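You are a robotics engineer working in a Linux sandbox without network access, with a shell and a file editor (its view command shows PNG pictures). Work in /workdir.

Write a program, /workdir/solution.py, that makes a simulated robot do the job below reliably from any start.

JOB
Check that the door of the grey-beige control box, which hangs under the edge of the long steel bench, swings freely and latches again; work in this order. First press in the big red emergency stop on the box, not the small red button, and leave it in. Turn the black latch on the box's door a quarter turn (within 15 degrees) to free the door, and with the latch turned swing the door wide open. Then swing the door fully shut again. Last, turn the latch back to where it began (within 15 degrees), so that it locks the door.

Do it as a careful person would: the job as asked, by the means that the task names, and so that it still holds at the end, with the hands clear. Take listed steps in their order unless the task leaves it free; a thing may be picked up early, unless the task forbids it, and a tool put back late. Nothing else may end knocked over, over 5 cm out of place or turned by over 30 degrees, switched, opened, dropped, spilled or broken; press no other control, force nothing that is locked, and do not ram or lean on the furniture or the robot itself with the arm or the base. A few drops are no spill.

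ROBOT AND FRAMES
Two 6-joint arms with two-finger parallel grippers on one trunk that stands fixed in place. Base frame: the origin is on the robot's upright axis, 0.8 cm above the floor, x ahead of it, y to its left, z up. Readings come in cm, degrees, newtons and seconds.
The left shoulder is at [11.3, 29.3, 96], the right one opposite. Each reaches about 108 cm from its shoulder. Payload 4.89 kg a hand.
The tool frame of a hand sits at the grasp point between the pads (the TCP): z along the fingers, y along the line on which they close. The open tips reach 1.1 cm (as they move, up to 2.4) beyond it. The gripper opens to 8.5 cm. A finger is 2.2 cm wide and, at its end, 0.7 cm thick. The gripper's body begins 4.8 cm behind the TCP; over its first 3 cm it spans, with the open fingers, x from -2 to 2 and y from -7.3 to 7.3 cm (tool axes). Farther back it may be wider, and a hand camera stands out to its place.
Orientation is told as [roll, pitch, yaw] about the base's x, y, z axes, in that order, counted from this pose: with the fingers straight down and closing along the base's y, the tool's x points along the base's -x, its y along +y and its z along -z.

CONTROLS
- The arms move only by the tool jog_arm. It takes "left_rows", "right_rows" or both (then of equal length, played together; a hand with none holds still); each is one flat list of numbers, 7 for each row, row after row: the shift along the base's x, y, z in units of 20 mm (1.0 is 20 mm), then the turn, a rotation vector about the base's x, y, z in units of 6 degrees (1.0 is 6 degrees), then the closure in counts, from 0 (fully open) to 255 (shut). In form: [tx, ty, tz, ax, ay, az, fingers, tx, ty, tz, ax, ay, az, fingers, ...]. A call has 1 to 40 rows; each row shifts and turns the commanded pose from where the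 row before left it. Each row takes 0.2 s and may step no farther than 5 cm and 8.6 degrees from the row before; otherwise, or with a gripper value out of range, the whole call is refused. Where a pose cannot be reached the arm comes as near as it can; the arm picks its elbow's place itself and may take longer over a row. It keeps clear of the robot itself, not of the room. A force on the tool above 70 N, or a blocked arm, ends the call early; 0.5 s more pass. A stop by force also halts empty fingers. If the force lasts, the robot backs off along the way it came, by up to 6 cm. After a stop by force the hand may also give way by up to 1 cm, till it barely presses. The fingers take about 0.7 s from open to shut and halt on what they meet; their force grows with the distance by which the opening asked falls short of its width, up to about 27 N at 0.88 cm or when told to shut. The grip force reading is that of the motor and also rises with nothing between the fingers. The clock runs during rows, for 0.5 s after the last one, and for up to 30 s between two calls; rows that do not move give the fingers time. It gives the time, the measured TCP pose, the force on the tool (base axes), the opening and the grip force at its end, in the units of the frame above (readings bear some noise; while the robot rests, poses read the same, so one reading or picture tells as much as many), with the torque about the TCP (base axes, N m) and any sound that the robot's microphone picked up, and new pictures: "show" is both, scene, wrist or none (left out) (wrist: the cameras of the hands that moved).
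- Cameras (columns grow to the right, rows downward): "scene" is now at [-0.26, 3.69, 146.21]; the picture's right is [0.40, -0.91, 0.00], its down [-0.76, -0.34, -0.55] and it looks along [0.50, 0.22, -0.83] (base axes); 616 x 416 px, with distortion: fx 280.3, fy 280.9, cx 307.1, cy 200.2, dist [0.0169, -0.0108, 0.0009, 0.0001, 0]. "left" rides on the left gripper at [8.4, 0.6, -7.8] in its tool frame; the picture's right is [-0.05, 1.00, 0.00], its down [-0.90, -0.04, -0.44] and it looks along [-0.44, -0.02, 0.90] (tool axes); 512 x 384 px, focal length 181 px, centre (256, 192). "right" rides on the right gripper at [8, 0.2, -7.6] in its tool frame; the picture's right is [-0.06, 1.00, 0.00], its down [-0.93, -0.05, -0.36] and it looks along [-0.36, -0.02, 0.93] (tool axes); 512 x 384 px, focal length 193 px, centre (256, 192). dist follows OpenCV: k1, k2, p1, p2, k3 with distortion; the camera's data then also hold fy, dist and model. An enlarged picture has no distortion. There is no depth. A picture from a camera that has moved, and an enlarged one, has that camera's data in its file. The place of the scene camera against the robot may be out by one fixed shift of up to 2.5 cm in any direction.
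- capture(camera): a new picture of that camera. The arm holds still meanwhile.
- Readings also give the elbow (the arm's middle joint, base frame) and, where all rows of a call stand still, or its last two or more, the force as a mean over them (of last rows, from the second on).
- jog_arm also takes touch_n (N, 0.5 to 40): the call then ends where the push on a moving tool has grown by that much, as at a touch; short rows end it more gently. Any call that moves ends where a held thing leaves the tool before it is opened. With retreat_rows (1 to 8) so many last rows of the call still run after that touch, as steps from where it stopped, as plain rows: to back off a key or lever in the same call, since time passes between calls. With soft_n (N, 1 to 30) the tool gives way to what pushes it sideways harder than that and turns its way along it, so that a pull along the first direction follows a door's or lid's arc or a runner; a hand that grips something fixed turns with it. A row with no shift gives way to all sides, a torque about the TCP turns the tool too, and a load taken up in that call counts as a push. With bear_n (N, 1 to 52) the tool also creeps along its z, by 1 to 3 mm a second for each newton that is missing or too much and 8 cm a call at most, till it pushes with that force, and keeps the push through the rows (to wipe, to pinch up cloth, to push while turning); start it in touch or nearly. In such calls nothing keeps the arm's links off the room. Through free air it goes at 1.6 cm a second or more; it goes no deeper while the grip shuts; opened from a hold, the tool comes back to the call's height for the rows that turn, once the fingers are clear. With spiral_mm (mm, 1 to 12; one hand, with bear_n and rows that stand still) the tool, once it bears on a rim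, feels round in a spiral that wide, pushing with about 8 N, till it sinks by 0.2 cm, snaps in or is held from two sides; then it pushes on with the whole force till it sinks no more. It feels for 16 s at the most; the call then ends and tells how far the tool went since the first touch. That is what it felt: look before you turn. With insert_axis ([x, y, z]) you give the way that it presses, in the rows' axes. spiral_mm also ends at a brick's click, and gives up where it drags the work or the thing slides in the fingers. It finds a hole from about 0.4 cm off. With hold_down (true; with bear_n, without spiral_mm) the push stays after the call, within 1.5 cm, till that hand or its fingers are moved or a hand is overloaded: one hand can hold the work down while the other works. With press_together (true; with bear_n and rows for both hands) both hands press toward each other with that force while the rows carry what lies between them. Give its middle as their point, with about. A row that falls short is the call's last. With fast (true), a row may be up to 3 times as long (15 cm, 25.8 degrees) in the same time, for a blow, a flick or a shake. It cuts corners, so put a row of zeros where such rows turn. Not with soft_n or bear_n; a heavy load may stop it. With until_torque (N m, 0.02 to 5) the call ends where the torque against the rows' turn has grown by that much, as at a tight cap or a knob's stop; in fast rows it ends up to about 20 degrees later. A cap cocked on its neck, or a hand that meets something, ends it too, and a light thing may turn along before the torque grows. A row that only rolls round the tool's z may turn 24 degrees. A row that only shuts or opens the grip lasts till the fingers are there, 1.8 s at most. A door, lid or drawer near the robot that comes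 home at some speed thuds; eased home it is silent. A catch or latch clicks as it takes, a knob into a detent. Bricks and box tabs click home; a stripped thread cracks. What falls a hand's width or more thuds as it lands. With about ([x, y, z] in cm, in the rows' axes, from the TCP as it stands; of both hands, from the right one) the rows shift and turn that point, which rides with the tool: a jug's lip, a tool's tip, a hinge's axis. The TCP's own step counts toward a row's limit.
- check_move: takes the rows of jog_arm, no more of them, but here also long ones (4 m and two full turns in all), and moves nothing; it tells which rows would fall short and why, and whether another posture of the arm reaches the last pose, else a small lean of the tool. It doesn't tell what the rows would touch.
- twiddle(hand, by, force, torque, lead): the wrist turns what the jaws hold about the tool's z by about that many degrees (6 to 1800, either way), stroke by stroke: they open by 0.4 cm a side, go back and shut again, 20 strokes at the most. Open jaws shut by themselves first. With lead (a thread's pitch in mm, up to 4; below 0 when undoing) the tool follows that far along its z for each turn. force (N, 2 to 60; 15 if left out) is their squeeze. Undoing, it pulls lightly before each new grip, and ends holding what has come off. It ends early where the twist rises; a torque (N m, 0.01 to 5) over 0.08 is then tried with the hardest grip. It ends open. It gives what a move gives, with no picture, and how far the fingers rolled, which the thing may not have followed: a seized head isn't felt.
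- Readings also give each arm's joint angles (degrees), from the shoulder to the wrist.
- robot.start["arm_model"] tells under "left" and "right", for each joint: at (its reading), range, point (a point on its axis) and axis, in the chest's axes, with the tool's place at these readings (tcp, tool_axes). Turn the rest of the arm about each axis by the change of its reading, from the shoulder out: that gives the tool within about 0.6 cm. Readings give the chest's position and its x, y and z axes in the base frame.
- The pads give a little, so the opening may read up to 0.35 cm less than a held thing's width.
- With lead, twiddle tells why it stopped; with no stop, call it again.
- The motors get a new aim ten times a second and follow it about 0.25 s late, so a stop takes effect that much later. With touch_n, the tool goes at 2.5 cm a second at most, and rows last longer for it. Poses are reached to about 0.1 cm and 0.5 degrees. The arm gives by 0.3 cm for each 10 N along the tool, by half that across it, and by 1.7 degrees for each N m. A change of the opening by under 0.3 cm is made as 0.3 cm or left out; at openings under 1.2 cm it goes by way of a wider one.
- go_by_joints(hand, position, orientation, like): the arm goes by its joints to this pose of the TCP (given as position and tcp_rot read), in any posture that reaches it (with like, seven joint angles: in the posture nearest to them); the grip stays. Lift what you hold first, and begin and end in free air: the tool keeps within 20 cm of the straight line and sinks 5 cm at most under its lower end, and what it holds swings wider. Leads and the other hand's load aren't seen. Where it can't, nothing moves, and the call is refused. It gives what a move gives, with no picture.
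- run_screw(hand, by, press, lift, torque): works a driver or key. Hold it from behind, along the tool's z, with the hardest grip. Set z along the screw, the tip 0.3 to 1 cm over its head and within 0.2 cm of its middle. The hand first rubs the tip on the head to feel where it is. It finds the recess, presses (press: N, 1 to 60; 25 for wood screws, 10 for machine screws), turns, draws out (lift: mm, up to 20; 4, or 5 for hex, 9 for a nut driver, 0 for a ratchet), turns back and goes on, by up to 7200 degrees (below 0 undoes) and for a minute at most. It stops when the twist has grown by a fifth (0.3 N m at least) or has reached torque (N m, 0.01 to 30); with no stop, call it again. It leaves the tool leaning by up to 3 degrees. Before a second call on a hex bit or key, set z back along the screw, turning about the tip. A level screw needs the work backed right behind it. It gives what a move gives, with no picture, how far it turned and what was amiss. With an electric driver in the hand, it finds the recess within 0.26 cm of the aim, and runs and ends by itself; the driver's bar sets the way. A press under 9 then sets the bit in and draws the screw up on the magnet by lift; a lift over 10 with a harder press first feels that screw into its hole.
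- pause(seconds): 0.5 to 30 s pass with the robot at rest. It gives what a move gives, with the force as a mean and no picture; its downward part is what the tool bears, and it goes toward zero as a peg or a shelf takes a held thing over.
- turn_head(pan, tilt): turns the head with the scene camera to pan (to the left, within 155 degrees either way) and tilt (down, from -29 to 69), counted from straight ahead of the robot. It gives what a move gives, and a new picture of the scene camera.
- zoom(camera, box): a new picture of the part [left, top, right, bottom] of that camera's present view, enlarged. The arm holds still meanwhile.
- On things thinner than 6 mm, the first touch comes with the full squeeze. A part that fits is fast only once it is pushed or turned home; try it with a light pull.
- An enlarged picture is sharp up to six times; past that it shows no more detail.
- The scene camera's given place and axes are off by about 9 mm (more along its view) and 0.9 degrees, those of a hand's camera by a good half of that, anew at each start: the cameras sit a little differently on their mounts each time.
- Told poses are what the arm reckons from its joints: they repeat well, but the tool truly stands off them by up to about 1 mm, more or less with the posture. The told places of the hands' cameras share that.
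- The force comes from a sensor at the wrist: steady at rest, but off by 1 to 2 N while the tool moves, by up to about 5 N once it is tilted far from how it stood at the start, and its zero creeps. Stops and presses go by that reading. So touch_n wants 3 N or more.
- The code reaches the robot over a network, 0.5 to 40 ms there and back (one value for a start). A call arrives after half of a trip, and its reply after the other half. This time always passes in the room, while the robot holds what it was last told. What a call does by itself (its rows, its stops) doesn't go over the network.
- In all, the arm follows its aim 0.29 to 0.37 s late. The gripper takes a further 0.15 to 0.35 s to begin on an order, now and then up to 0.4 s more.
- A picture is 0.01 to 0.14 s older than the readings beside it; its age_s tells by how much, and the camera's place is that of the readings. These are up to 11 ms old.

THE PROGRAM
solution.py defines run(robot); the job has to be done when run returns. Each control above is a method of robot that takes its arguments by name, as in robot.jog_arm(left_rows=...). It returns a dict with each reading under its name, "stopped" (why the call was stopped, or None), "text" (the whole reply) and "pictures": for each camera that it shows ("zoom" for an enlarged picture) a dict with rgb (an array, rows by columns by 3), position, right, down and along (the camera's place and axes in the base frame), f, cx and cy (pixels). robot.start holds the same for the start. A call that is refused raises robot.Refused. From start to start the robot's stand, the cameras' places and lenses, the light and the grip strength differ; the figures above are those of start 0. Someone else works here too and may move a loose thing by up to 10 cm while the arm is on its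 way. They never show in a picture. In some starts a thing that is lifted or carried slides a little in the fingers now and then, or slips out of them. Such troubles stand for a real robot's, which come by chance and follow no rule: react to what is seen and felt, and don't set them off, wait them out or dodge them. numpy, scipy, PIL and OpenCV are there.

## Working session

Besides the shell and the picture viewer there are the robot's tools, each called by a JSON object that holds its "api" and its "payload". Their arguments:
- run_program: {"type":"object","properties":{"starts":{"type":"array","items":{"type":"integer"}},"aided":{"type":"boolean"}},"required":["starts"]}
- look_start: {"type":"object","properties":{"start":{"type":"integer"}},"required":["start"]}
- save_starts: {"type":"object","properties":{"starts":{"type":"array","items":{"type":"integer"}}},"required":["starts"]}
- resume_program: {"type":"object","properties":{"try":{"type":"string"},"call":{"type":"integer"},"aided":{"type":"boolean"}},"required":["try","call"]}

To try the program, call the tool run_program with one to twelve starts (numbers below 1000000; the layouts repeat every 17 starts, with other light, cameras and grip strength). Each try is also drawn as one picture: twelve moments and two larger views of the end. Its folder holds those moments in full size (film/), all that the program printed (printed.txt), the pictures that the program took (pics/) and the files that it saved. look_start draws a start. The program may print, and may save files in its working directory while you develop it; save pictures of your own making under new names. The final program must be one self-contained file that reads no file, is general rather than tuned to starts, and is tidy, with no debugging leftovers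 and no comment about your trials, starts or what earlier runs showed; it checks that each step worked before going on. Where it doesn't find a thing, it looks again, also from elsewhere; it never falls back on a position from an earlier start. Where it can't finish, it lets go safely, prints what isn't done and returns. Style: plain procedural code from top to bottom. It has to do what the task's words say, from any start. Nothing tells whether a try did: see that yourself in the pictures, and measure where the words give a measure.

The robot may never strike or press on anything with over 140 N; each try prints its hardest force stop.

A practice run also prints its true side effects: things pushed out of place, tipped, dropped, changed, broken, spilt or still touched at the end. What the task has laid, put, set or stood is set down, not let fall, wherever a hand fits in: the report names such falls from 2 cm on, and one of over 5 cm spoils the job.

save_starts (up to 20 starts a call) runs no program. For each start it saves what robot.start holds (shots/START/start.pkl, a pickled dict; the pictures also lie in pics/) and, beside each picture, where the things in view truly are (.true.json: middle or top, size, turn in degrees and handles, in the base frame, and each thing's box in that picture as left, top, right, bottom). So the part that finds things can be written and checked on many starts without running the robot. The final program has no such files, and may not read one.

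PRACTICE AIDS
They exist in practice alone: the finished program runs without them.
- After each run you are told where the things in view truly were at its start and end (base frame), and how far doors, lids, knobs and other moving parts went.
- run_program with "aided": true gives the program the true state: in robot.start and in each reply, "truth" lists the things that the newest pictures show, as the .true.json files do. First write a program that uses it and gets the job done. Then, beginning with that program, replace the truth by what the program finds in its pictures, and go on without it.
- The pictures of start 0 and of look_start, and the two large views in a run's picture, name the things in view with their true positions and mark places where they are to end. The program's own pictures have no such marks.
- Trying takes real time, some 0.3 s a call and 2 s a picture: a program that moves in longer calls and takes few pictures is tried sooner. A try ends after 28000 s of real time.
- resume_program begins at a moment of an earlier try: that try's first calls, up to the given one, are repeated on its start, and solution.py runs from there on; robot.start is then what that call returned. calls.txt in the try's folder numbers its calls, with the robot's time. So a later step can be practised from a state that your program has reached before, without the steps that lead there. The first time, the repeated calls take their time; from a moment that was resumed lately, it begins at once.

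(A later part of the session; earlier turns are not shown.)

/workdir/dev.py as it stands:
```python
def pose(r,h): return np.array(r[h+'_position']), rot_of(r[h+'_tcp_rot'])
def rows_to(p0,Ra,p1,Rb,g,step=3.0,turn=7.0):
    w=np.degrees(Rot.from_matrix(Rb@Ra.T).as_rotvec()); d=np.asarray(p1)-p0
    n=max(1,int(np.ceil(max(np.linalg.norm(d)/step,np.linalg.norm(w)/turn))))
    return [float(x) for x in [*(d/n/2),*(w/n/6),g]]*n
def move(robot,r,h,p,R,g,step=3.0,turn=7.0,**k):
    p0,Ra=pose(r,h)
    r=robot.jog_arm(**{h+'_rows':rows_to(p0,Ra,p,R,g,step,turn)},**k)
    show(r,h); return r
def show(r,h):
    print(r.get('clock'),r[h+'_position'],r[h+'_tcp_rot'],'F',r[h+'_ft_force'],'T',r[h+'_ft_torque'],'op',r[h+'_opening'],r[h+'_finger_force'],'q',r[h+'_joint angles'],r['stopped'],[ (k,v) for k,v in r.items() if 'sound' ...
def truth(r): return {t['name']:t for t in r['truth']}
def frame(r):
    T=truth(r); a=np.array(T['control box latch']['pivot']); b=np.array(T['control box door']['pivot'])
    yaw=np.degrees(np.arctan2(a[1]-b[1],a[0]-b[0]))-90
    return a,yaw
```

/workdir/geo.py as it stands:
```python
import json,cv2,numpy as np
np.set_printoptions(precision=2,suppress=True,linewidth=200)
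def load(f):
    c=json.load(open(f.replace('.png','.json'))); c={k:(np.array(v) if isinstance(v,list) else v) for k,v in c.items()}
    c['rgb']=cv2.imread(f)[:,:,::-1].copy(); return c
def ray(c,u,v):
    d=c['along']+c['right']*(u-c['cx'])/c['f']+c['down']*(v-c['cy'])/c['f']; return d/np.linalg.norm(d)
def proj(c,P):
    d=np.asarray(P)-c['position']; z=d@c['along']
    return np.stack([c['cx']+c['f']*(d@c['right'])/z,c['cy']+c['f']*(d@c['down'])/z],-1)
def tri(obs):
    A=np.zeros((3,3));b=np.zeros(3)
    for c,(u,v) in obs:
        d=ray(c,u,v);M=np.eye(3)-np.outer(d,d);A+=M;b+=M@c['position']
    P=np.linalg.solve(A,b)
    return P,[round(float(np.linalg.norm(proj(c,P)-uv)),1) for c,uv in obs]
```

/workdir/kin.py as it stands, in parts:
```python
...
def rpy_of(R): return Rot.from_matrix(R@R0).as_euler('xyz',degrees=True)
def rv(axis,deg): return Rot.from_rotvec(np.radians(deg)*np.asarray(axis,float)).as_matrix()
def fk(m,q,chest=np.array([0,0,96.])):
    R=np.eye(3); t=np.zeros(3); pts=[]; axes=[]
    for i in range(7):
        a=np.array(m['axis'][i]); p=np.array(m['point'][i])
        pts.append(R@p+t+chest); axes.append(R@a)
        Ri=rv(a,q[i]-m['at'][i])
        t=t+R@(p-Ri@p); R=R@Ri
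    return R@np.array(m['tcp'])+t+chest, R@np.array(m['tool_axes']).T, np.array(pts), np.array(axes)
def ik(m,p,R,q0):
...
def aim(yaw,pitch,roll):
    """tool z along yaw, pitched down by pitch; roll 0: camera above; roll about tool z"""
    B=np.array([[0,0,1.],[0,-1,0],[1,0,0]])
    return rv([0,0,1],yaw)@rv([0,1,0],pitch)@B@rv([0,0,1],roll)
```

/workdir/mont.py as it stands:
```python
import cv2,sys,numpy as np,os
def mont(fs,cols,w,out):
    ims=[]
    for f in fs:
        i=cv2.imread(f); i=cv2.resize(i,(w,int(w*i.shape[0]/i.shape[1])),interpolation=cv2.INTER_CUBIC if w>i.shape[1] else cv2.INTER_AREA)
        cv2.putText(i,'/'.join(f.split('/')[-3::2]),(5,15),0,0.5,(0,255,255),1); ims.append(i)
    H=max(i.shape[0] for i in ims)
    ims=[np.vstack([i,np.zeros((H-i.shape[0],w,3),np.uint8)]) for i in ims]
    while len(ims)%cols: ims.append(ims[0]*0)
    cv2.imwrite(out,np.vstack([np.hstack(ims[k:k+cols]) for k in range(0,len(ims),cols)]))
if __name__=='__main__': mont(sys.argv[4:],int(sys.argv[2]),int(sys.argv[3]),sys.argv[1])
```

View /workdir/v/a.png

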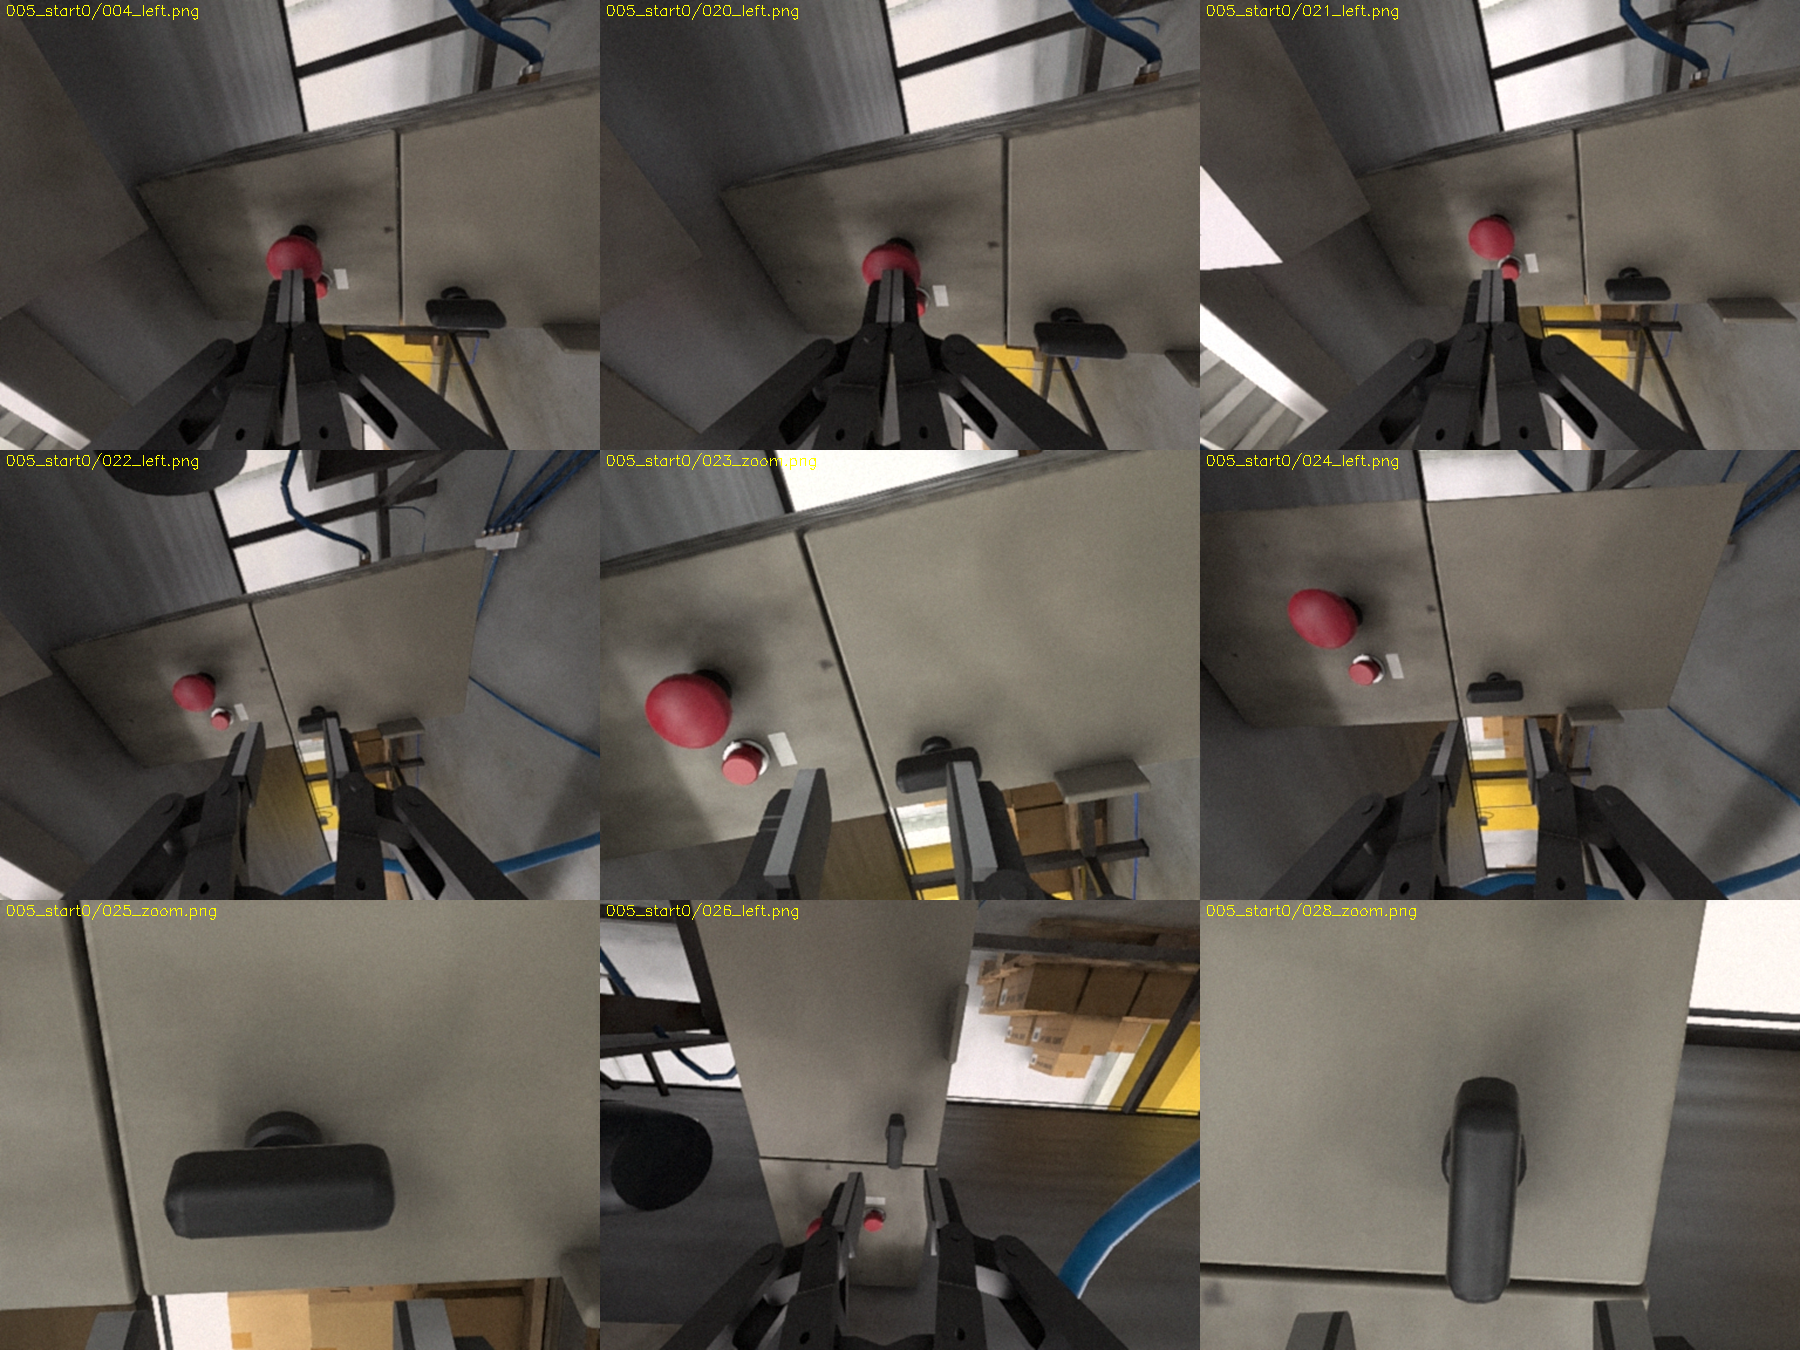

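```bash
cd /workdir; cat > lay.py <<'EOF'
import pickle,json,glob,numpy as np
from kin import *
def things(s):
    T={}
    for f in glob.glob(f'/workdir/shots/{s}/pics/*.true.json'):
        for t in json.load(open(f))['things']: T[t['name']]=t
    return T
def layout(s):
    T=things(s%17)
    a=np.array(T['control box latch']['pivot']); b=np.array(T['control box door']['pivot'])
    return a,np.degrees(np.arctan2(a[1]-b[1],a[0]-b[0]))-90
ALL=sorted([int(x.split('/')[-1]) for x in glob.glob('/workdir/shots/*')],key=lambda s:(s%17,s))
def start(s): return pickle.load(open(f'/workdir/shots/{s}/start.pkl','rb'))
EOF
python3 -c "
from lay import *
from geo import *
np.set_printoptions(precision=1,suppress=True)
for s in ALL:
    if s<17: continue
    d=start(s); T=things(s); a,yaw=layout(s); B=rv([0,0,1],yaw)
    L=T.get('control box latch',{})
    print(s%17,s,a,round(yaw,1),L.get('pivot'),L.get('now'),'line control box emergency stop' in T,(d['left_position']-a)@B,(d['right_position']-a)@B,d['head pan, tilt'])
C=[load(f'runs/005_start0/pics/{i}.png') for i in ('023_zoom','025_zoom','028_zoom')]
O=np.array([88.5,25.5,51.5])
out=[]
for c in C:
    im=cv2.resize(c['rgb'][:,:,::-1],None,fx=1.2,fy=1.2)
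    for X in (0,-1.2,-2.8):
        P=np.array([[X,y,z] for y,z in ((-.5,-2),(.5,-2),(.5,2),(-.5,2))])+O
        cv2.polylines(im,[(proj(c,P)*1.2).astype(np.int32)],True,(0,255,0),1)
    P=np.array([[0,y,z] for y,z in ((-12.6,-16.4),(3.9,-16.4),(3.9,3.55),(-12.6,3.55))])+O
    cv2.polylines(im,[(proj(c,P)*1.2).astype(np.int32)],True,(0,255,255),1)
    out.append(im)
cv2.imwrite('v/a.png',np.hstack(out))
"
cat > main.py <<'EOF'
def run(robot):
    s=robot.start; h='left'
    O,yaw=frame(s); B=rv([0,0,1],yaw)
    W=lambda *p:O+B@np.array(p,float)
    def st(r):
        T=truth(r); p,R=pose(r,h)
        print('   ',np.round((p-O)@B,2),[T.get(n,{}).get('now') for n in('control box latch','control box door')],r.get('heard'),np.round((np.array(T['control box latch']['handles'][0])-p)@R,2) if 'control box latch' in T else '')
    r=robot.go_by_joints(hand=h,position=list(W(-32,-4,0)),orientation=list(rpy_of(aim(yaw,0,90))),like=[0,70,0,120,100,-90,-90])
    r=move(robot,r,h,W(-9,0,0),aim(yaw,0,174),160)
    D=3.2
    r=move(robot,r,h,W(-D,0,0),aim(yaw,0,174),160,touch_n=8,show='wrist'); st(r)
    r=robot.jog_arm(**{h+'_rows':[0,0,0,0,0,0,255]*3},show='wrist'); show(r,h); st(r)
    p,R=W(-D,0,0),aim(yaw,0,174)
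    def go(p1,R1,g=255,**k):
        nonlocal p,R
        r=robot.jog_arm(**{h+'_rows':rows_to(p,R,p1,R1,g,0.7,5)+[0,0,0,0,0,0,g]*2},**k); show(r,h); st(r); p,R=p1,R1
    for roll in (150,120,95,90,87):
        go(p,aim(yaw,0,roll))
    go(p,aim(yaw,0,90),show='wrist')
    H=np.array([0,-12.7,0]); G=np.array([-2,0,0])
    for a in [*range(10,100,10),95,*range(90,-1,-10)]:
        R1=aim(yaw+a*0.25,0,90)
        go(W(*(H+rv([0,0,1],a)@(G-H)))-(D-2)*R1[:,2],R1,**({'show':'both'} if a in (0,50,95) else {}))
    for roll in (120,150,174):
        go(p,aim(yaw,0,roll))
    go(p,R,160)
    go(W(-9,0,0),R,160,show='wrist')
EOF
sed -i "s/print(r.get('clock'),r\[h+'_position'\].*/print(r.get('clock'),'F',r[h+'_ft_force'],'T',r[h+'_ft_torque'],'op',r[h+'_opening'],r[h+'_finger_force'],r['stopped'],end=' ')/" dev.py
cat kin.py dev.py main.py > solution.py
```

```text
0 17 [88.5 25.5 51.5] 0.0 [88.5, 25.5, 51.5] 0.0 True [-25.4  19.6  28.5] [-17.5 -33.2  27.4] [5.5, 39.4]
1 18 [83.6 16.1 52.7] -1.4 [83.6, 16.1, 52.7] 0.0 True [-33.5  15.7  30.5] [-18.2 -24.6  32.4] [17.3, 54.5]
2 19 [91.3 23.9 52. ] 0.9 None None True [-27.4  21.9  24.6] [-35.8 -26.7  24. ] [12.0, 56.6]
3 20 [74.  24.3 52.9] -0.5 [74.0, 24.3, 52.9] 0.0 True [-16.4  18.1  24.7] [-14.4 -24.5  28.8] [-7.5, 60.8]
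4 21 [88.  29.6 51.4] -1.8 [88.0, 29.5, 51.4] 0.0 True [-30.9  21.2  34.2] [-26.8 -28.2  26.9] [-0.9, 44.2]
5 22 [82.4 18.5 52.6] -6.3 [82.4, 18.5, 52.6] 0.0 True [-24.5  15.2  29.5] [-24.3 -34.7  25.7] [0.7, 55.2]
6 23 [ 78.4 -59.3  52. ] -50.8 [78.4, -59.3, 52.0] 0.0 True [-50.2  15.8  31.8] [-25.7 -28.4  29.4] [-55.5, 61.2]
6 40 [ 78.4 -59.3  52. ] -50.8 [78.4, -59.3, 52.0] 0.0 True [-59.5  19.7  33.7] [-34.4 -22.8  30.3] [-21.1, 50.0]
6 57 [ 78.4 -59.3  52. ] -50.8 [78.4, -59.3, 52.0] 0.0 True [-54.5  14.9  32.4] [-33.9 -18.3  32.3] [-55.2, 50.6]
6 74 [ 78.4 -59.3  52. ] -50.8 [78.4, -59.3, 52.0] 0.0 True [-53.1  13.5  34.8] [-30.3 -22.5  29.4] [-39.4, 41.9]
7 24 [76.2  7.  51.6] -3.2 [76.2, 7.0, 51.6] 0.0 True [-18.5  19.   30.3] [ -6.7 -33.4  31.3] [-0.6, 45.9]
8 25 [82.8 24.6 52.5] -3.2 [82.8, 24.6, 52.5] 0.0 True [-27.8  24.9  26.1] [-17.1 -36.9  29.8] [18.4, 45.6]
9 26 [73.4 33.5 53.2] 6.8 [73.4, 33.5, 53.2] 0.0 True [-25.9  15.4  28.6] [-21.3 -31.8  27.6] [-4.1, 65.1]
10 27 [78.9 -2.2 53.1] -1.8 [78.9, -2.2, 53.1] 0.0 True [-18.1  21.7  28.9] [-16.8 -33.4  24.7] [-11.0, 48.2]
11 28 [91.6 35.4 52.9] -5.4 [91.6, 35.4, 52.9] 0.0 True [-46.6  17.7  31. ] [-22.5 -40.3  24.2] [2.6, 55.0]
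12 29 [84.2  7.5 51.4] -6.3 [84.2, 7.5, 51.4] 0.0 True [-22.5  16.8  33.7] [-29.4 -33.6  28. ] [-10.0, 58.5]
13 30 [83.2 10.5 52.2] -5.9 [83.2, 10.5, 52.2] 0.0 True [-25.4  19.3  29.7] [-18.7 -35.3  29.9] [25.2, 46.9]
14 31 [73.8  1.6 51.4] 3.2 [73.8, 1.6, 51.4] 0.0 True [-3.5 22.8 31.5] [ -8.9 -25.2  34.7] [-16.6, 59.1]
15 32 [81.6  7.6 52.6] -0.9 [81.6, 7.6, 52.6] 0.0 True [-25.2  17.6  26.4] [ -7.2 -39.9  32.1] [-6.6, 58.3]
16 33 [82.6  7.  51.8] -1.4 [82.6, 7.0, 51.8] 0.0 True [-32.8  17.   26. ] [-11.9 -37.6  30.2] [-8.8, 54.9]
```

View /workdir/v/a.png

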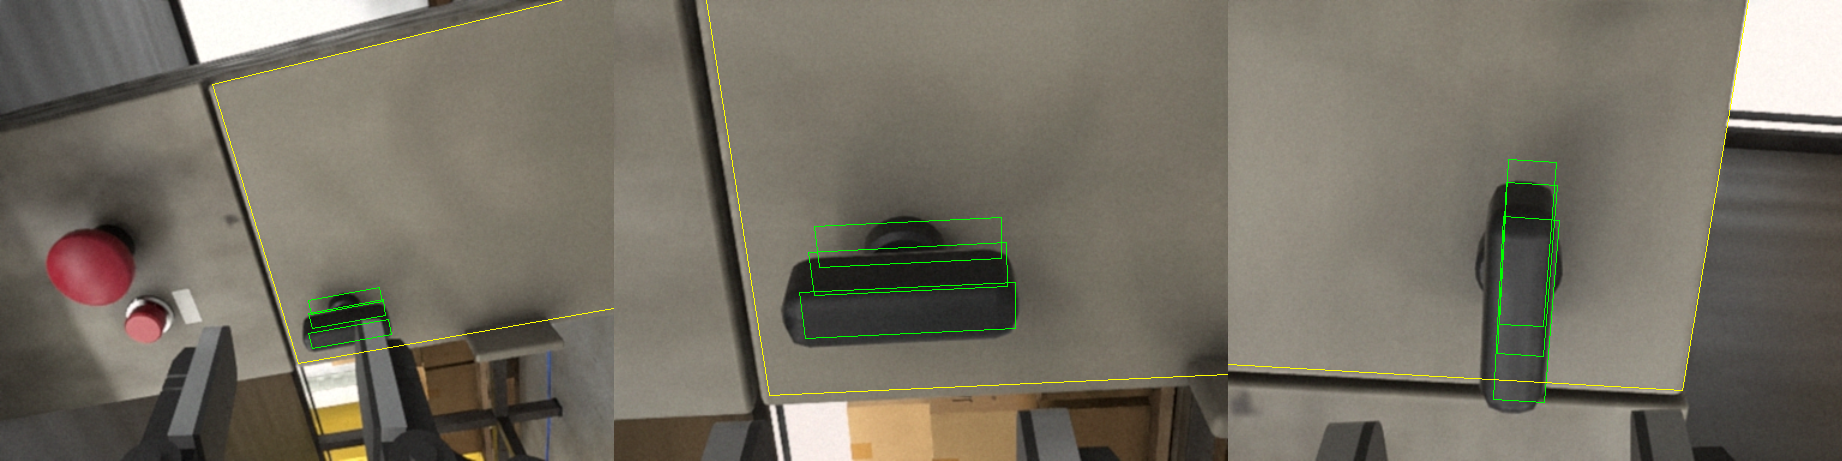

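{"api": "run_program", "payload": {"starts": [0], "aided": true}}

```text
start 0: the program ran to its end; ended at 71 s after 35 calls; force stops 0; side effects: none; picture: runs/007_start0/film.png
truly, at the start (base frame, cm): line control box emergency stop middle [85.5, 19.2, 62.2], slid to 0.0 (shut 0.0, open 0.9); control box latch middle [87.6, 25.7, 51.5], turned to 0.0 degrees (shut 0.0, open 90.0); control box door middle [89.1, 21.3, 45.2], turned to 0.0 degrees (shut 0.0, open 100.0); carton blank middle [89.1, 1.7, 79.9], turned -167.0 degrees; carton blank middle [89.1, 2.0, 79.8], turned -170.0 degrees; carton blank middle [89.1, 2.3, 79.6], turned -173.0 degrees; carton blank middle [89.1, 2.6, 79.4], turned -176.0 degrees; drive shaft middle [83.4, -22.7, 59.2], turned to 0.0 degrees (shut 0.0, open 360.0); carton blank middle [91.5, -31.8, 79.4], turned -154.0 degrees; tape measure middle [81.7, 56.2, 81.1], turned 147.0 degrees; carton blank middle [101.8, -10.9, 79.4], turned -148.0 degrees; carton blank middle [102.2, -11.3, 79.6], turned -153.0 degrees; cardboard pad middle [91.0, 23.7, 79.4], turned -180.0 degrees; line drive button middle [87.6, 23.7, 62.0], slid to -0.0 (shut 0.0, open 0.4)
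truly, at the end (base frame, cm): line control box emergency stop middle [85.5, 19.2, 62.2], slid to 0.0 (shut 0.0, open 0.9); control box latch middle [87.6, 25.7, 51.5], turned to 6.7 degrees (shut 0.0, open 90.0); control box door middle [89.1, 21.3, 45.2], turned to 0.0 degrees (shut 0.0, open 100.0); line drive button middle [87.6, 23.7, 62.0], slid to -0.0 (shut 0.0, open 0.4); carton blank middle [89.1, 1.7, 79.9], turned -167.0 degrees; carton blank middle [89.1, 2.0, 79.8], turned -170.0 degrees; carton blank middle [89.1, 2.3, 79.6], turned -173.0 degrees; carton blank middle [89.1, 2.6, 79.4], turned -176.0 degrees; cardboard pad middle [91.0, 23.7, 79.4], turned -180.0 degrees; drive shaft middle [83.4, -22.7, 59.2], turned to 0.0 degrees (shut 0.0, open 360.0); carton blank middle [91.5, -31.8, 79.4], turned -154.0 degrees; carton blank middle [101.8, -10.9, 79.4], turned -148.0 degrees; carton blank middle [102.2, -11.3, 79.6], turned -153.0 degrees; tape measure middle [81.7, 56.2, 81.1], turned 147.0 degrees
truly, parts that move: line control box emergency stop slides from 0 (shut) to 9 (open) mm: 0 at the start, 0 to 0 on the way, 0 at the end; control box latch turns from 0 (shut) to 90 (open) degrees: 0 at the start, 0 to 90 on the way, 6.7 at the end; control box door turns from 0 (shut) to 100 (open) degrees: 0 at the start, 0 to 95.7 on the way, 0 at the end; drive shaft turns from 0 (shut) to 360 (open) degrees: 0 at the start, 0 to 0 on the way, 0 at the end; line drive button slides from 0 (shut) to 4 (open) mm: -0 at the start, -0 to -0 on the way, -0 at the end
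 -8.07  -0.05] [90.0, 58.8] None [ 0.3  -0.05  1.96]
36.0 F [-25.1, 8.9, 5.3] T [0.33, -0.3, 0.85] op 1.32 26.2 None     [-14.68 -10.43  -0.07] [90.0, 69.2] None [ 0.26 -0.07  2.11]
37.8 F [-28.1, 5.4, 5.1] T [0.35, -0.37, 0.75] op 1.32 27.3 None     [-15.06 -12.89  -0.06] [90.0, 79.6] None [ 0.37 -0.06  2.28]
39.7 F [-30.4, -1.7, 4.0] T [0.13, -0.4, 0.68] op 1.32 26.7 None     [-15.01 -15.49  -0.07] [90.0, 90.6] None [ 0.29 -0.06  2.39]
41.1 F [-31.2, -4.3, 4.3] T [0.38, -0.4, 0.75] op 1.32 26.5 None     [-14.86 -16.73  -0.06] [90.0, 95.7] None [ 0.27 -0.05  2.58]
42.6 F [-31.7, -5.6, 2.4] T [0.23, -0.54, 0.49] op 1.32 26.6 None     [-15.03 -15.62  -0.07] [90.0, 91.2] None [ 0.28 -0.06  2.52]
44.5 F [-28.5, 0.5, 5.1] T [0.13, -0.35, 0.45] op 1.32 27.2 None     [-15.11 -13.13  -0.08] [90.0, 80.6] None [ 0.32 -0.07  2.35]
46.3 F [-25.7, 5.3, 3.8] T [0.18, -0.51, 0.29] op 1.32 26.8 None     [-14.71 -10.61  -0.08] [90.0, 69.9] None [ 0.26 -0.07  2.13]
48.2 F [-20.9, 6.4, 2.9] T [0.15, -0.44, 0.43] op 1.29 26.5 None     [-13.96  -8.32  -0.08] [90.0, 59.5] None [ 0.25 -0.07  2.07]
50.0 F [-16.2, 7.2, 1.6] T [0.29, -0.24, 0.26] op 1.29 26.9 None     [-12.77  -6.18  -0.08] [90.0, 49.0] None [ 0.04 -0.08  1.91]
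51.9 F [-10.5, 6.6, 0.5] T [0.37, -0.31, 0.08] op 1.29 26.8 None     [-11.29  -4.31  -0.08] [90.0, 38.5] None [-0.   -0.09  1.82]
53.8 F [-7.7, 5.5, -1.7] T [0.34, -0.18, 0.01] op 1.29 27.0 None     [-9.53 -2.75 -0.05] [90.0, 28.1] None [-0.11 -0.06  1.86]
55.6 F [-4.4, 3.0, -1.2] T [0.3, -0.08, -0.12] op 1.29 26.6 None     [-7.57 -1.56 -0.05] [90.0, 17.9] None [-0.21 -0.06  1.79]
57.5 F [-3.7, -0.7, -2.0] T [0.33, -0.18, -0.11] op 1.29 26.5 None     [-5.52 -0.68 -0.04] [90.0, 8.0] None [-0.21 -0.05  1.83]
59.4 F [-13.8, -4.0, 0.4] T [0.13, -0.48, 0.12] op 1.29 27.2 None     [-3.8  -0.25 -0.08] [90.0, -0.0] thud [-0.26 -0.08  1.8 ]
61.6 F [-14.4, -3.1, -2.2] T [-0.03, -0.36, 0.38] op 1.29 27.2 None     [-3.81 -0.24 -0.2 ] [60.5, -0.0] None [-0.32 -0.05  1.81]
64.1 F [-12.4, -4.1, -2.4] T [-0.03, -0.27, 0.24] op 1.29 26.8 None     [-3.79 -0.13 -0.29] [30.7, -0.0] None [-0.33 -0.03  1.79]
66.2 F [-10.4, -0.5, -2.1] T [-0.02, -0.47, 0.33] op 1.29 26.8 None     [-3.78 -0.03 -0.33] [6.7, -0.0] None [-0.35 -0.01  1.78]
68.2 F [0.8, -1.6, -1.9] T [0.11, -0.26, 0.25] op 3.15 0.0 None     [-3.79 -0.03 -0.33] [6.7, 0.0] None [-0.35 -0.01  1.79]
71.1 F [1.2, -1.4, -2.5] T [0.13, -0.34, 0.22] op 3.15 0.0 None     [-8.95 -0.04  0.01] [6.7, 0.0] None [-0.01  0.05  6.95]
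```

```bash
cd /workdir; head -15 runs/007_start0/printed.txt | cut -c1-430; python3 mont.py v/a.png 3 600 $(ls runs/007_start0/pics/*{left,scene}.png | sort | tail -n +3 | head -9)
```

```text
7.7 F [0.4, -1.4, -2.0] T [0.09, -0.26, 0.2] op 3.15 0.0 None 10.7 F [0.8, -1.2, -1.7] T [0.11, -0.22, 0.19] op 3.15 0.1 None     [-3.23 -0.02  0.02] [0.0, 0.0] None [0.01 0.02 1.23]
12.3 F [-3.7, 0.2, -1.0] T [0.05, -0.09, 0.27] op 1.32 26.8 None     [-3.44  0.   -0.03] [6.5, -0.0] None [-0.04 -0.01  1.44]
14.4 F [-6.3, 1.0, -1.4] T [0.26, -0.59, 0.22] op 1.29 27.1 None     [-3.44  0.01 -0.03] [29.7, -0.0] None [-0.03 -0.03  1.44]
16.9 F [-6.7, 1.7, -0.4] T [0.28, -0.21, 0.06] op 1.29 27.0 None     [-3.44  0.03 -0.04] [59.9, -0.0] None [ 0.   -0.05  1.44]
18.9 F [-4.0, 2.1, -1.9] T [0.28, -0.09, -0.01] op 1.29 27.2 None     [-3.43  0.03 -0.06] [84.6, -0.0] None [ 0.03 -0.07  1.43]
20.4 F [-6.1, 1.1, -1.7] T [0.26, -0.25, 0.06] op 1.29 26.4 None     [-3.43  0.02 -0.06] [89.8, -0.0] None [ 0.02 -0.06  1.43]
21.6 F [-5.3, 1.4, -0.5] T [0.88, -0.06, 0.1] op 1.35 26.5 None     [-3.44  0.02 -0.07] [90.0, -0.0] None [ 0.02 -0.07  1.44]
22.9 F [-5.2, 1.6, -1.4] T [0.08, -0.3, 0.13] op 1.29 27.3 None     [-3.44  0.01 -0.06] [90.0, -0.0] None [ 0.01 -0.06  1.44]
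24.8 F [3.7, 4.2, -1.7] T [0.15, -0.18, 0.64] op 1.29 27.0 None     [-5.3  -0.43 -0.06] [90.0, 8.4] None [ 0.06 -0.06  1.5 ]
26.6 F [0.5, 7.7, -2.5] T [0.34, -0.31, 0.67] op 1.29 26.7 None     [-7.43 -1.25 -0.06] [90.0, 18.3] None [ 0.11 -0.06  1.53]
28.5 F [-3.5, 11.3, -2.8] T [0.38, -0.37, 0.66] op 1.32 26.5 None     [-9.39 -2.46 -0.05] [90.0, 28.1] None [ 0.19 -0.05  1.68]
30.4 F [-8.8, 13.0, -0.8] T [0.37, -0.34, 0.72] op 1.32 26.0 None     [-11.15  -4.03  -0.06] [90.0, 38.2] None [ 0.22 -0.06  1.74]
32.2 F [-12.7, 13.2, -0.2] T [0.2, -0.47, 0.66] op 1.32 26.7 None     [-12.72  -5.92  -0.06] [90.0, 48.6] None [ 0.34 -0.06  1.89]
34.1 F [-19.1, 12.1, 2.9] T [0.38, -0.48, 0.86] op 1.32 26.9 None     [-13.86  -8.07  -0.05] [90.0, 58.8] None [ 0.3  -0.05  1.96]
36.0 F [-25.1, 8.9, 5.3] T [0.33, -0.3, 0.85] op 1.32 26.2 None     [-14.68 -10.43  -0.07] [90.0, 69.2] None [ 0.26 -0.07  2.11]
```

View /workdir/v/a.png

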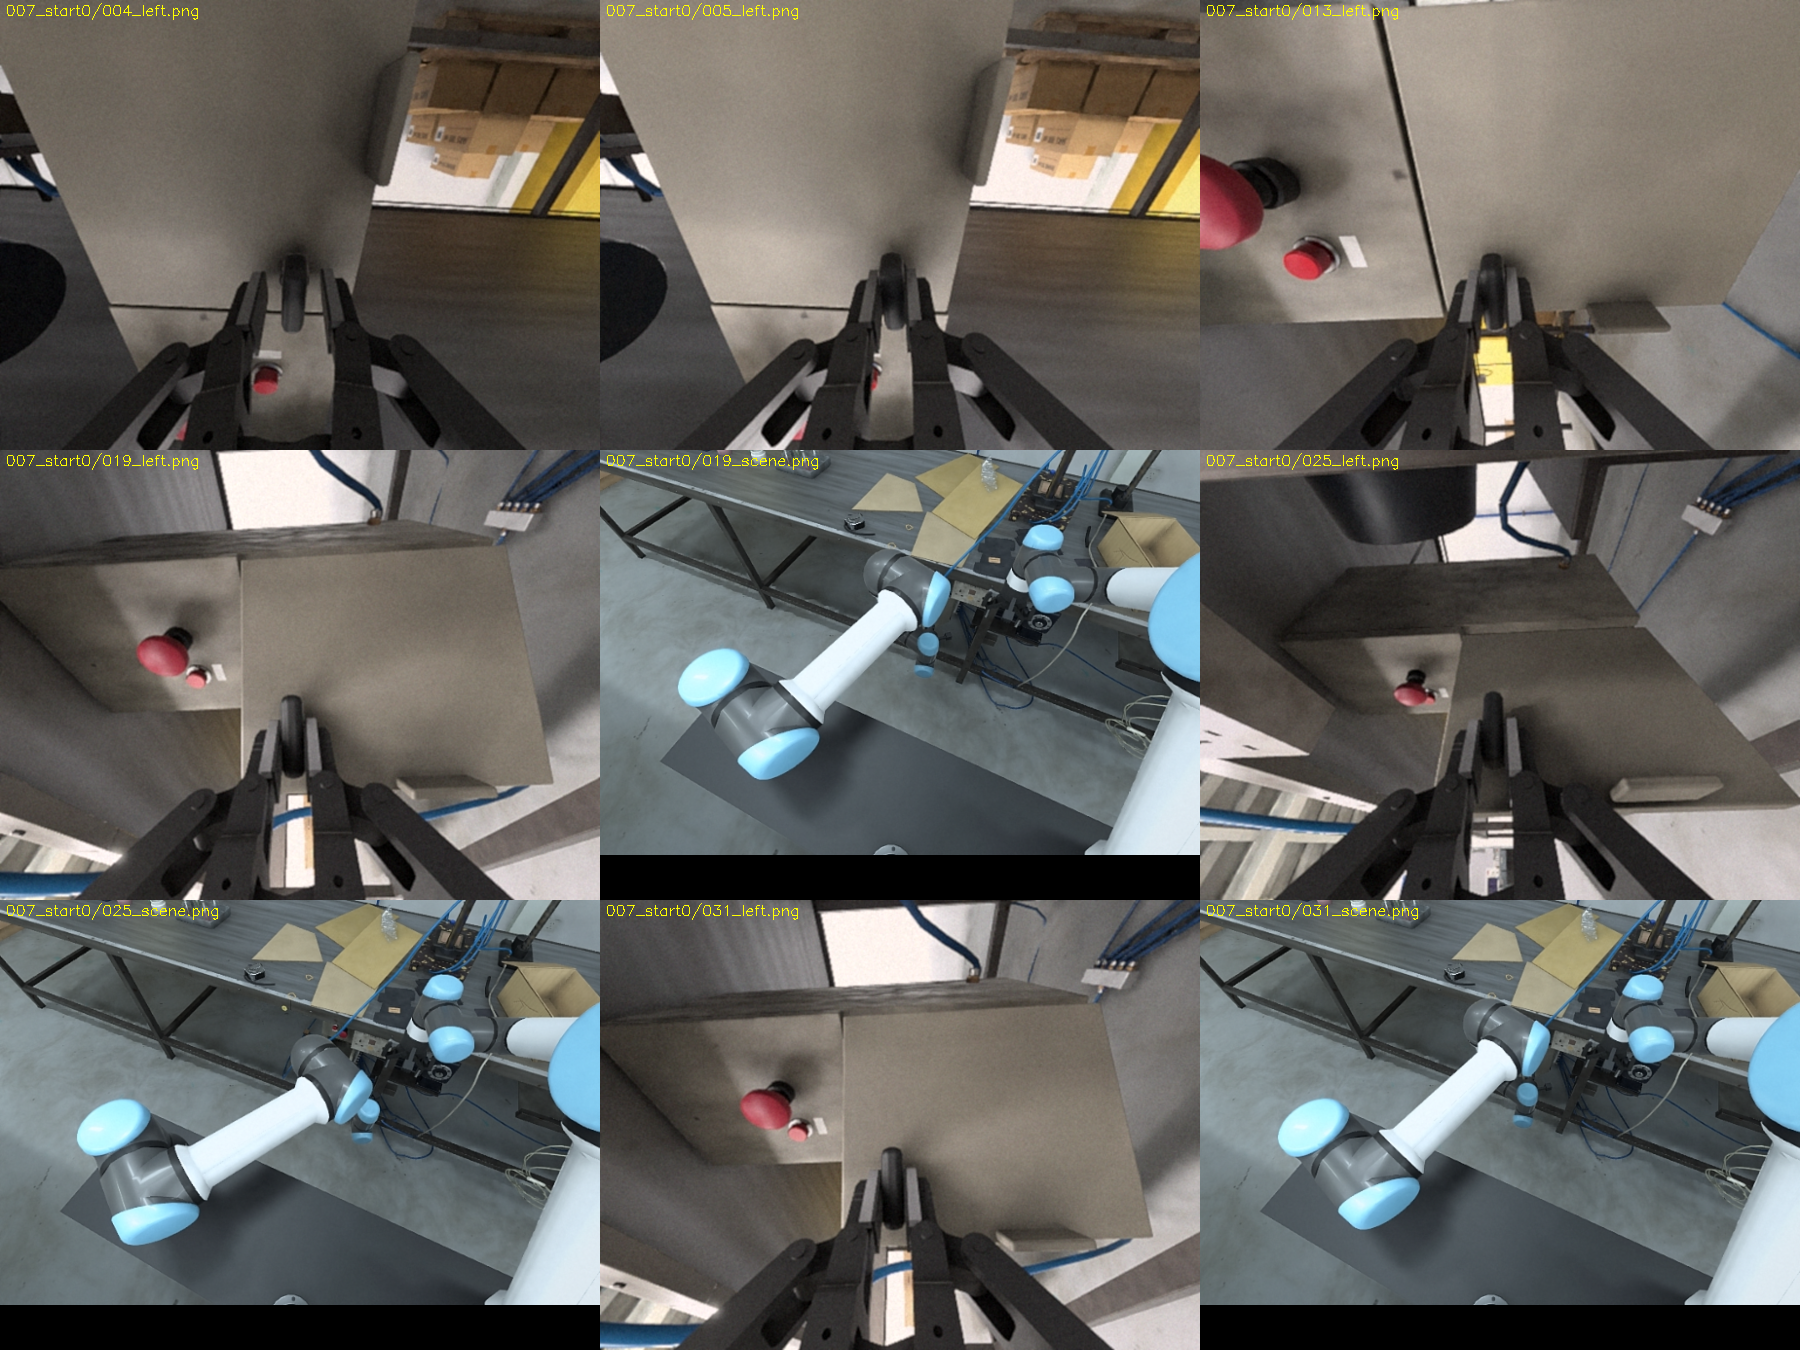

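```bash
cd /workdir; cat > clear.py <<'EOF'
from lay import *
np.set_printoptions(precision=0,suppress=True,linewidth=200)
HOSE=np.array([[-9.6,15.2,-14],[-10,12.6,-8],[-10.4,9.4,0],[-12.8,7.2,4],[-15,4.6,8],[-16,1.2,12],[-16.4,-2,16],[-16,-5,20],[-15.4,-8.4,26],[-13.4,-10.4,30],[10,-18,50]])
HP=np.vstack([np.linspace(a,b,10) for a,b in zip(HOSE,HOSE[1:])])
BOXES={'bench':([-12.5,-200,22.4],[80,200,28]),'socket':([-12.6,-26.8,13.9],[-8,-11.9,22.5]),'leg':([-11.6,-30.5,-60],[-7.5,-26.5,23])}
def seg(a,b,r,n=8): return np.c_[np.linspace(a,b,n),np.full(n,r)]
def spheres(m,q):
    p,R,P,A=fk(m,q); out=(P[4]-P[5])/12.7; up=(P[5]-(p-24.2*R[:,2]))/10
    T=lambda *v:p+R@np.array(v,float)
    return {'fore':seg(P[3],P[4],4.5,14),'w1':seg(P[4]+2.5*out,P[5],4.2),'w2':seg(P[5]+2.5*up,T(0,0,-24.2),4.2),'body':seg(T(0,0,-26),T(0,0,-9),3.9),
      'knuck':seg(T(0,-4.8,-6.3),T(0,4.8,-6.3),2.1),'cam':seg(T(8.4,0,-9.5),T(4,0,-12),2.8),'upper':seg(P[1],P[3]-13*out,6)}
def clearance(m,q,O,B):
    res={}
    for n,S in spheres(m,q).items():
        X=(S[:,:3]-O)@B
        res[n,'hose']=(np.linalg.norm(X[:,None]-HP,axis=2).min(1)-S[:,3]-.6).min()
        for k,(lo,hi) in BOXES.items(): res[n,k]=(np.linalg.norm(np.maximum(0,np.maximum(lo-X,X-hi)),axis=1)-S[:,3]).min()
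    return res
def door(a,fol):
    H=np.array([0,-12.7,0]); R=aim(a*fol,0,90)
    return H+rv([0,0,1],a)@(np.array([-2.5,0,0])-H)-1.6*R[:,2],R
if __name__=='__main__':
  for s in range(17):
    O,yaw=layout(s); B=rv([0,0,1],yaw); d=start(s)
    for h in ('left','right'):
      for fol in (0,.25):
        m=d['arm_model'][h]
        path=[('high',(-28,-8,30),aim(0,40,90)),('stand',(-27,-8,2),aim(0,0,90)),('stop',(-5.6,-6.3,10.1),aim(0,-12,100)),('latch',(-3.9,0,0),aim(0,0,174))]+[(f'd{a}',*door(a,fol)) for a in (0,30,60,95)]
        q=[0,60,0,110,80,-90,-90 if h=='left' else 90]; Q=[];E=0;C={}
        for n,p,R in path:
            q,e=ik(m,O+B@np.array(p),B@R,q); Q.append(q.copy());E=max(E,e)
            for k,v in clearance(m,q,O,B).items():
                if k[0] not in('knuck','cam','body') or s==0 and fol: C[(n,*k)]=v
        Q=np.array(Q)
        if E<.1: print(s,h,fol,'elbow',Q[:,3].min().round(),Q[:,3].max().round(),'q5',Q[:,4].min().round(),Q[:,4].max().round(),'q6',Q[:,5].min().round(),Q[:,5].max().round(),'q7',Q[3,6].round(),[(k,round(float(C[k]),1)) for k in sorted(C,key=C.get)[:8 if s==0 and fol else 1]])
EOF
python3 clear.py
```

```text
0 left 0 elbow 74.0 107.0 q5 5.0 97.0 q6 -112.0 -93.0 q7 -174.0 [(('latch', 'w2', 'hose'), 7.2)]
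0 left 0.25 elbow 60.0 107.0 q5 5.0 97.0 q6 -144.0 -93.0 q7 -174.0 [(('latch', 'knuck', 'hose'), 1.7), (('stop', 'knuck', 'socket'), 2.7), (('d0', 'body', 'hose'), 3.7), (('latch', 'body', 'hose'), 3.7), (('stop', 'body', 'hose'), 3.9), (('stop', 'knuck', 'hose'), 4.0), (('d0', 'knuck', 'hose'), 4.2), (('stop', 'body', 'socket'), 4.3)]
1 left 0 elbow 76.0 104.0 q5 0.0 93.0 q6 -122.0 -102.0 q7 -174.0 [(('latch', 'w1', 'hose'), 6.9)]
1 left 0.25 elbow 54.0 104.0 q5 0.0 93.0 q6 -152.0 -102.0 q7 -174.0 [(('latch', 'w1', 'hose'), 6.9)]
2 left 0 elbow 68.0 100.0 q5 1.0 91.0 q6 -114.0 -96.0 q7 -174.0 [(('latch', 'w2', 'hose'), 7.2)]
2 left 0.25 elbow 50.0 100.0 q5 1.0 91.0 q6 -146.0 -96.0 q7 -174.0 [(('latch', 'w2', 'hose'), 7.2)]
3 left 0 elbow 97.0 124.0 q5 9.0 112.0 q6 -121.0 -95.0 q7 -174.0 [(('latch', 'w2', 'hose'), 7.2)]
3 left 0.25 elbow 81.0 124.0 q5 9.0 112.0 q6 -153.0 -95.0 q7 -174.0 [(('latch', 'w2', 'hose'), 7.2)]
4 left 0 elbow 78.0 113.0 q5 9.0 103.0 q6 -105.0 -86.0 q7 -174.0 [(('latch', 'w2', 'hose'), 7.2)]
4 left 0.25 elbow 70.0 113.0 q5 9.0 103.0 q6 -139.0 -86.0 q7 -174.0 [(('latch', 'w2', 'hose'), 7.2)]
5 left 0 elbow 84.0 114.0 q5 7.0 103.0 q6 -113.0 -92.0 q7 -174.0 [(('latch', 'w2', 'hose'), 7.2)]
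5 left 0.25 elbow 70.0 114.0 q5 7.0 103.0 q6 -145.0 -92.0 q7 -174.0 [(('latch', 'w2', 'hose'), 7.2)]
6 right 0 elbow 79.0 112.0 q5 -3.0 104.0 q6 -147.0 -122.0 q7 174.0 [(('latch', 'w1', 'socket'), 2.5)]
6 right 0.25 elbow 79.0 117.0 q5 -3.0 114.0 q6 -147.0 -78.0 q7 174.0 [(('latch', 'w1', 'socket'), 2.5)]
7 left 0 elbow 72.0 100.0 q5 -4.0 90.0 q6 -134.0 -111.0 q7 -174.0 [(('stop', 'fore', 'hose'), 5.9)]
7 left 0.25 elbow 47.0 100.0 q5 -4.0 90.0 q6 -160.0 -111.0 q7 -174.0 [(('stop', 'fore', 'hose'), 5.9)]
7 right 0 elbow 53.0 94.0 q5 -10.0 86.0 q6 -144.0 -125.0 q7 174.0 [(('latch', 'w1', 'socket'), 2.5)]
7 right 0.25 elbow 53.0 102.0 q5 -10.0 95.0 q6 -144.0 -87.0 q7 174.0 [(('latch', 'w1', 'socket'), 2.5)]
8 left 0 elbow 86.0 117.0 q5 8.0 106.0 q6 -111.0 -90.0 q7 -174.0 [(('latch', 'w2', 'hose'), 7.2)]
8 left 0.25 elbow 74.0 117.0 q5 8.0 106.0 q6 -144.0 -90.0 q7 -174.0 [(('latch', 'w2', 'hose'), 7.2)]
9 left 0 elbow 101.0 127.0 q5 9.0 116.0 q6 -122.0 -95.0 q7 -174.0 [(('latch', 'w2', 'hose'), 7.2)]
9 left 0.25 elbow 85.0 127.0 q5 9.0 116.0 q6 -154.0 -95.0 q7 -174.0 [(('latch', 'w2', 'hose'), 7.2)]
10 left 0 elbow 48.0 82.0 q5 -19.0 74.0 q6 -141.0 -120.0 q7 -174.0 [(('stop', 'fore', 'hose'), 4.4)]
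10 right 0 elbow 68.0 108.0 q5 -0.0 96.0 q6 -129.0 -109.0 q7 174.0 [(('latch', 'w1', 'socket'), 4.4)]
10 right 0.25 elbow 68.0 108.0 q5 -0.0 98.0 q6 -129.0 -69.0 q7 174.0 [(('latch', 'w1', 'socket'), 4.4)]
11 left 0 elbow 74.0 113.0 q5 7.0 104.0 q6 -92.0 -75.0 q7 -174.0 [(('latch', 'w2', 'hose'), 7.2)]
11 left 0.25 elbow 74.0 113.0 q5 7.0 104.0 q6 -127.0 -75.0 q7 -174.0 [(('latch', 'w2', 'hose'), 7.2)]
12 left 0 elbow 67.0 97.0 q5 -1.0 88.0 q6 -121.0 -103.0 q7 -174.0 [(('latch', 'w1', 'hose'), 6.9)]
12 left 0.25 elbow 42.0 97.0 q5 -1.0 88.0 q6 -152.0 -103.0 q7 -174.0 [(('latch', 'w1', 'hose'), 6.9)]
12 right 0 elbow 27.0 82.0 q5 -17.0 76.0 q6 -143.0 -125.0 q7 174.0 [(('latch', 'w1', 'socket'), 2.4)]
12 right 0.25 elbow 27.0 91.0 q5 -17.0 85.0 q6 -143.0 -91.0 q7 174.0 [(('latch', 'w1', 'socket'), 2.4)]
13 left 0 elbow 74.0 102.0 q5 1.0 92.0 q6 -120.0 -101.0 q7 -174.0 [(('latch', 'w1', 'hose'), 7.0)]
13 left 0.25 elbow 52.0 102.0 q5 1.0 92.0 q6 -151.0 -101.0 q7 -174.0 [(('latch', 'w1', 'hose'), 7.0)]
13 right 0 elbow 21.0 79.0 q5 -21.0 74.0 q6 -145.0 -127.0 q7 174.0 [(('latch', 'w1', 'socket'), 2.2)]
13 right 0.25 elbow 21.0 90.0 q5 -21.0 83.0 q6 -145.0 -94.0 q7 174.0 [(('latch', 'w1', 'socket'), 2.2)]
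14 left 0 elbow 52.0 82.0 q5 -20.0 82.0 q6 -150.0 -126.0 q7 -174.0 [(('latch', 'fore', 'hose'), 3.1)]
14 right 0 elbow 72.0 113.0 q5 5.0 101.0 q6 -128.0 -107.0 q7 174.0 [(('latch', 'w1', 'socket'), 4.6)]
14 right 0.25 elbow 72.0 113.0 q5 5.0 102.0 q6 -128.0 -66.0 q7 174.0 [(('latch', 'w1', 'socket'), 4.6)]
15 left 0 elbow 64.0 94.0 q5 -8.0 84.0 q6 -133.0 -111.0 q7 -174.0 [(('latch', 'w1', 'hose'), 5.9)]
15 left 0.25 elbow 33.0 94.0 q5 -8.0 84.0 q6 -159.0 -111.0 q7 -174.0 [(('latch', 'w1', 'hose'), 5.9)]
15 right 0 elbow 45.0 93.0 q5 -9.0 82.0 q6 -135.0 -118.0 q7 174.0 [(('latch', 'w1', 'socket'), 3.4)]
15 right 0.25 elbow 45.0 96.0 q5 -9.0 88.0 q6 -135.0 -81.0 q7 174.0 [(('latch', 'w1', 'socket'), 3.4)]
16 left 0 elbow 61.0 92.0 q5 -7.0 83.0 q6 -132.0 -111.0 q7 -174.0 [(('latch', 'w1', 'hose'), 5.9)]
16 left 0.25 elbow 28.0 92.0 q5 -7.0 83.0 q6 -159.0 -111.0 q7 -174.0 [(('latch', 'w1', 'hose'), 5.9)]
16 right 0 elbow 42.0 91.0 q5 -9.0 82.0 q6 -135.0 -118.0 q7 174.0 [(('latch', 'w1', 'socket'), 3.5)]
16 right 0.25 elbow 42.0 94.0 q5 -9.0 87.0 q6 -135.0 -81.0 q7 174.0 [(('latch', 'w1', 'socket'), 3.5)]
```

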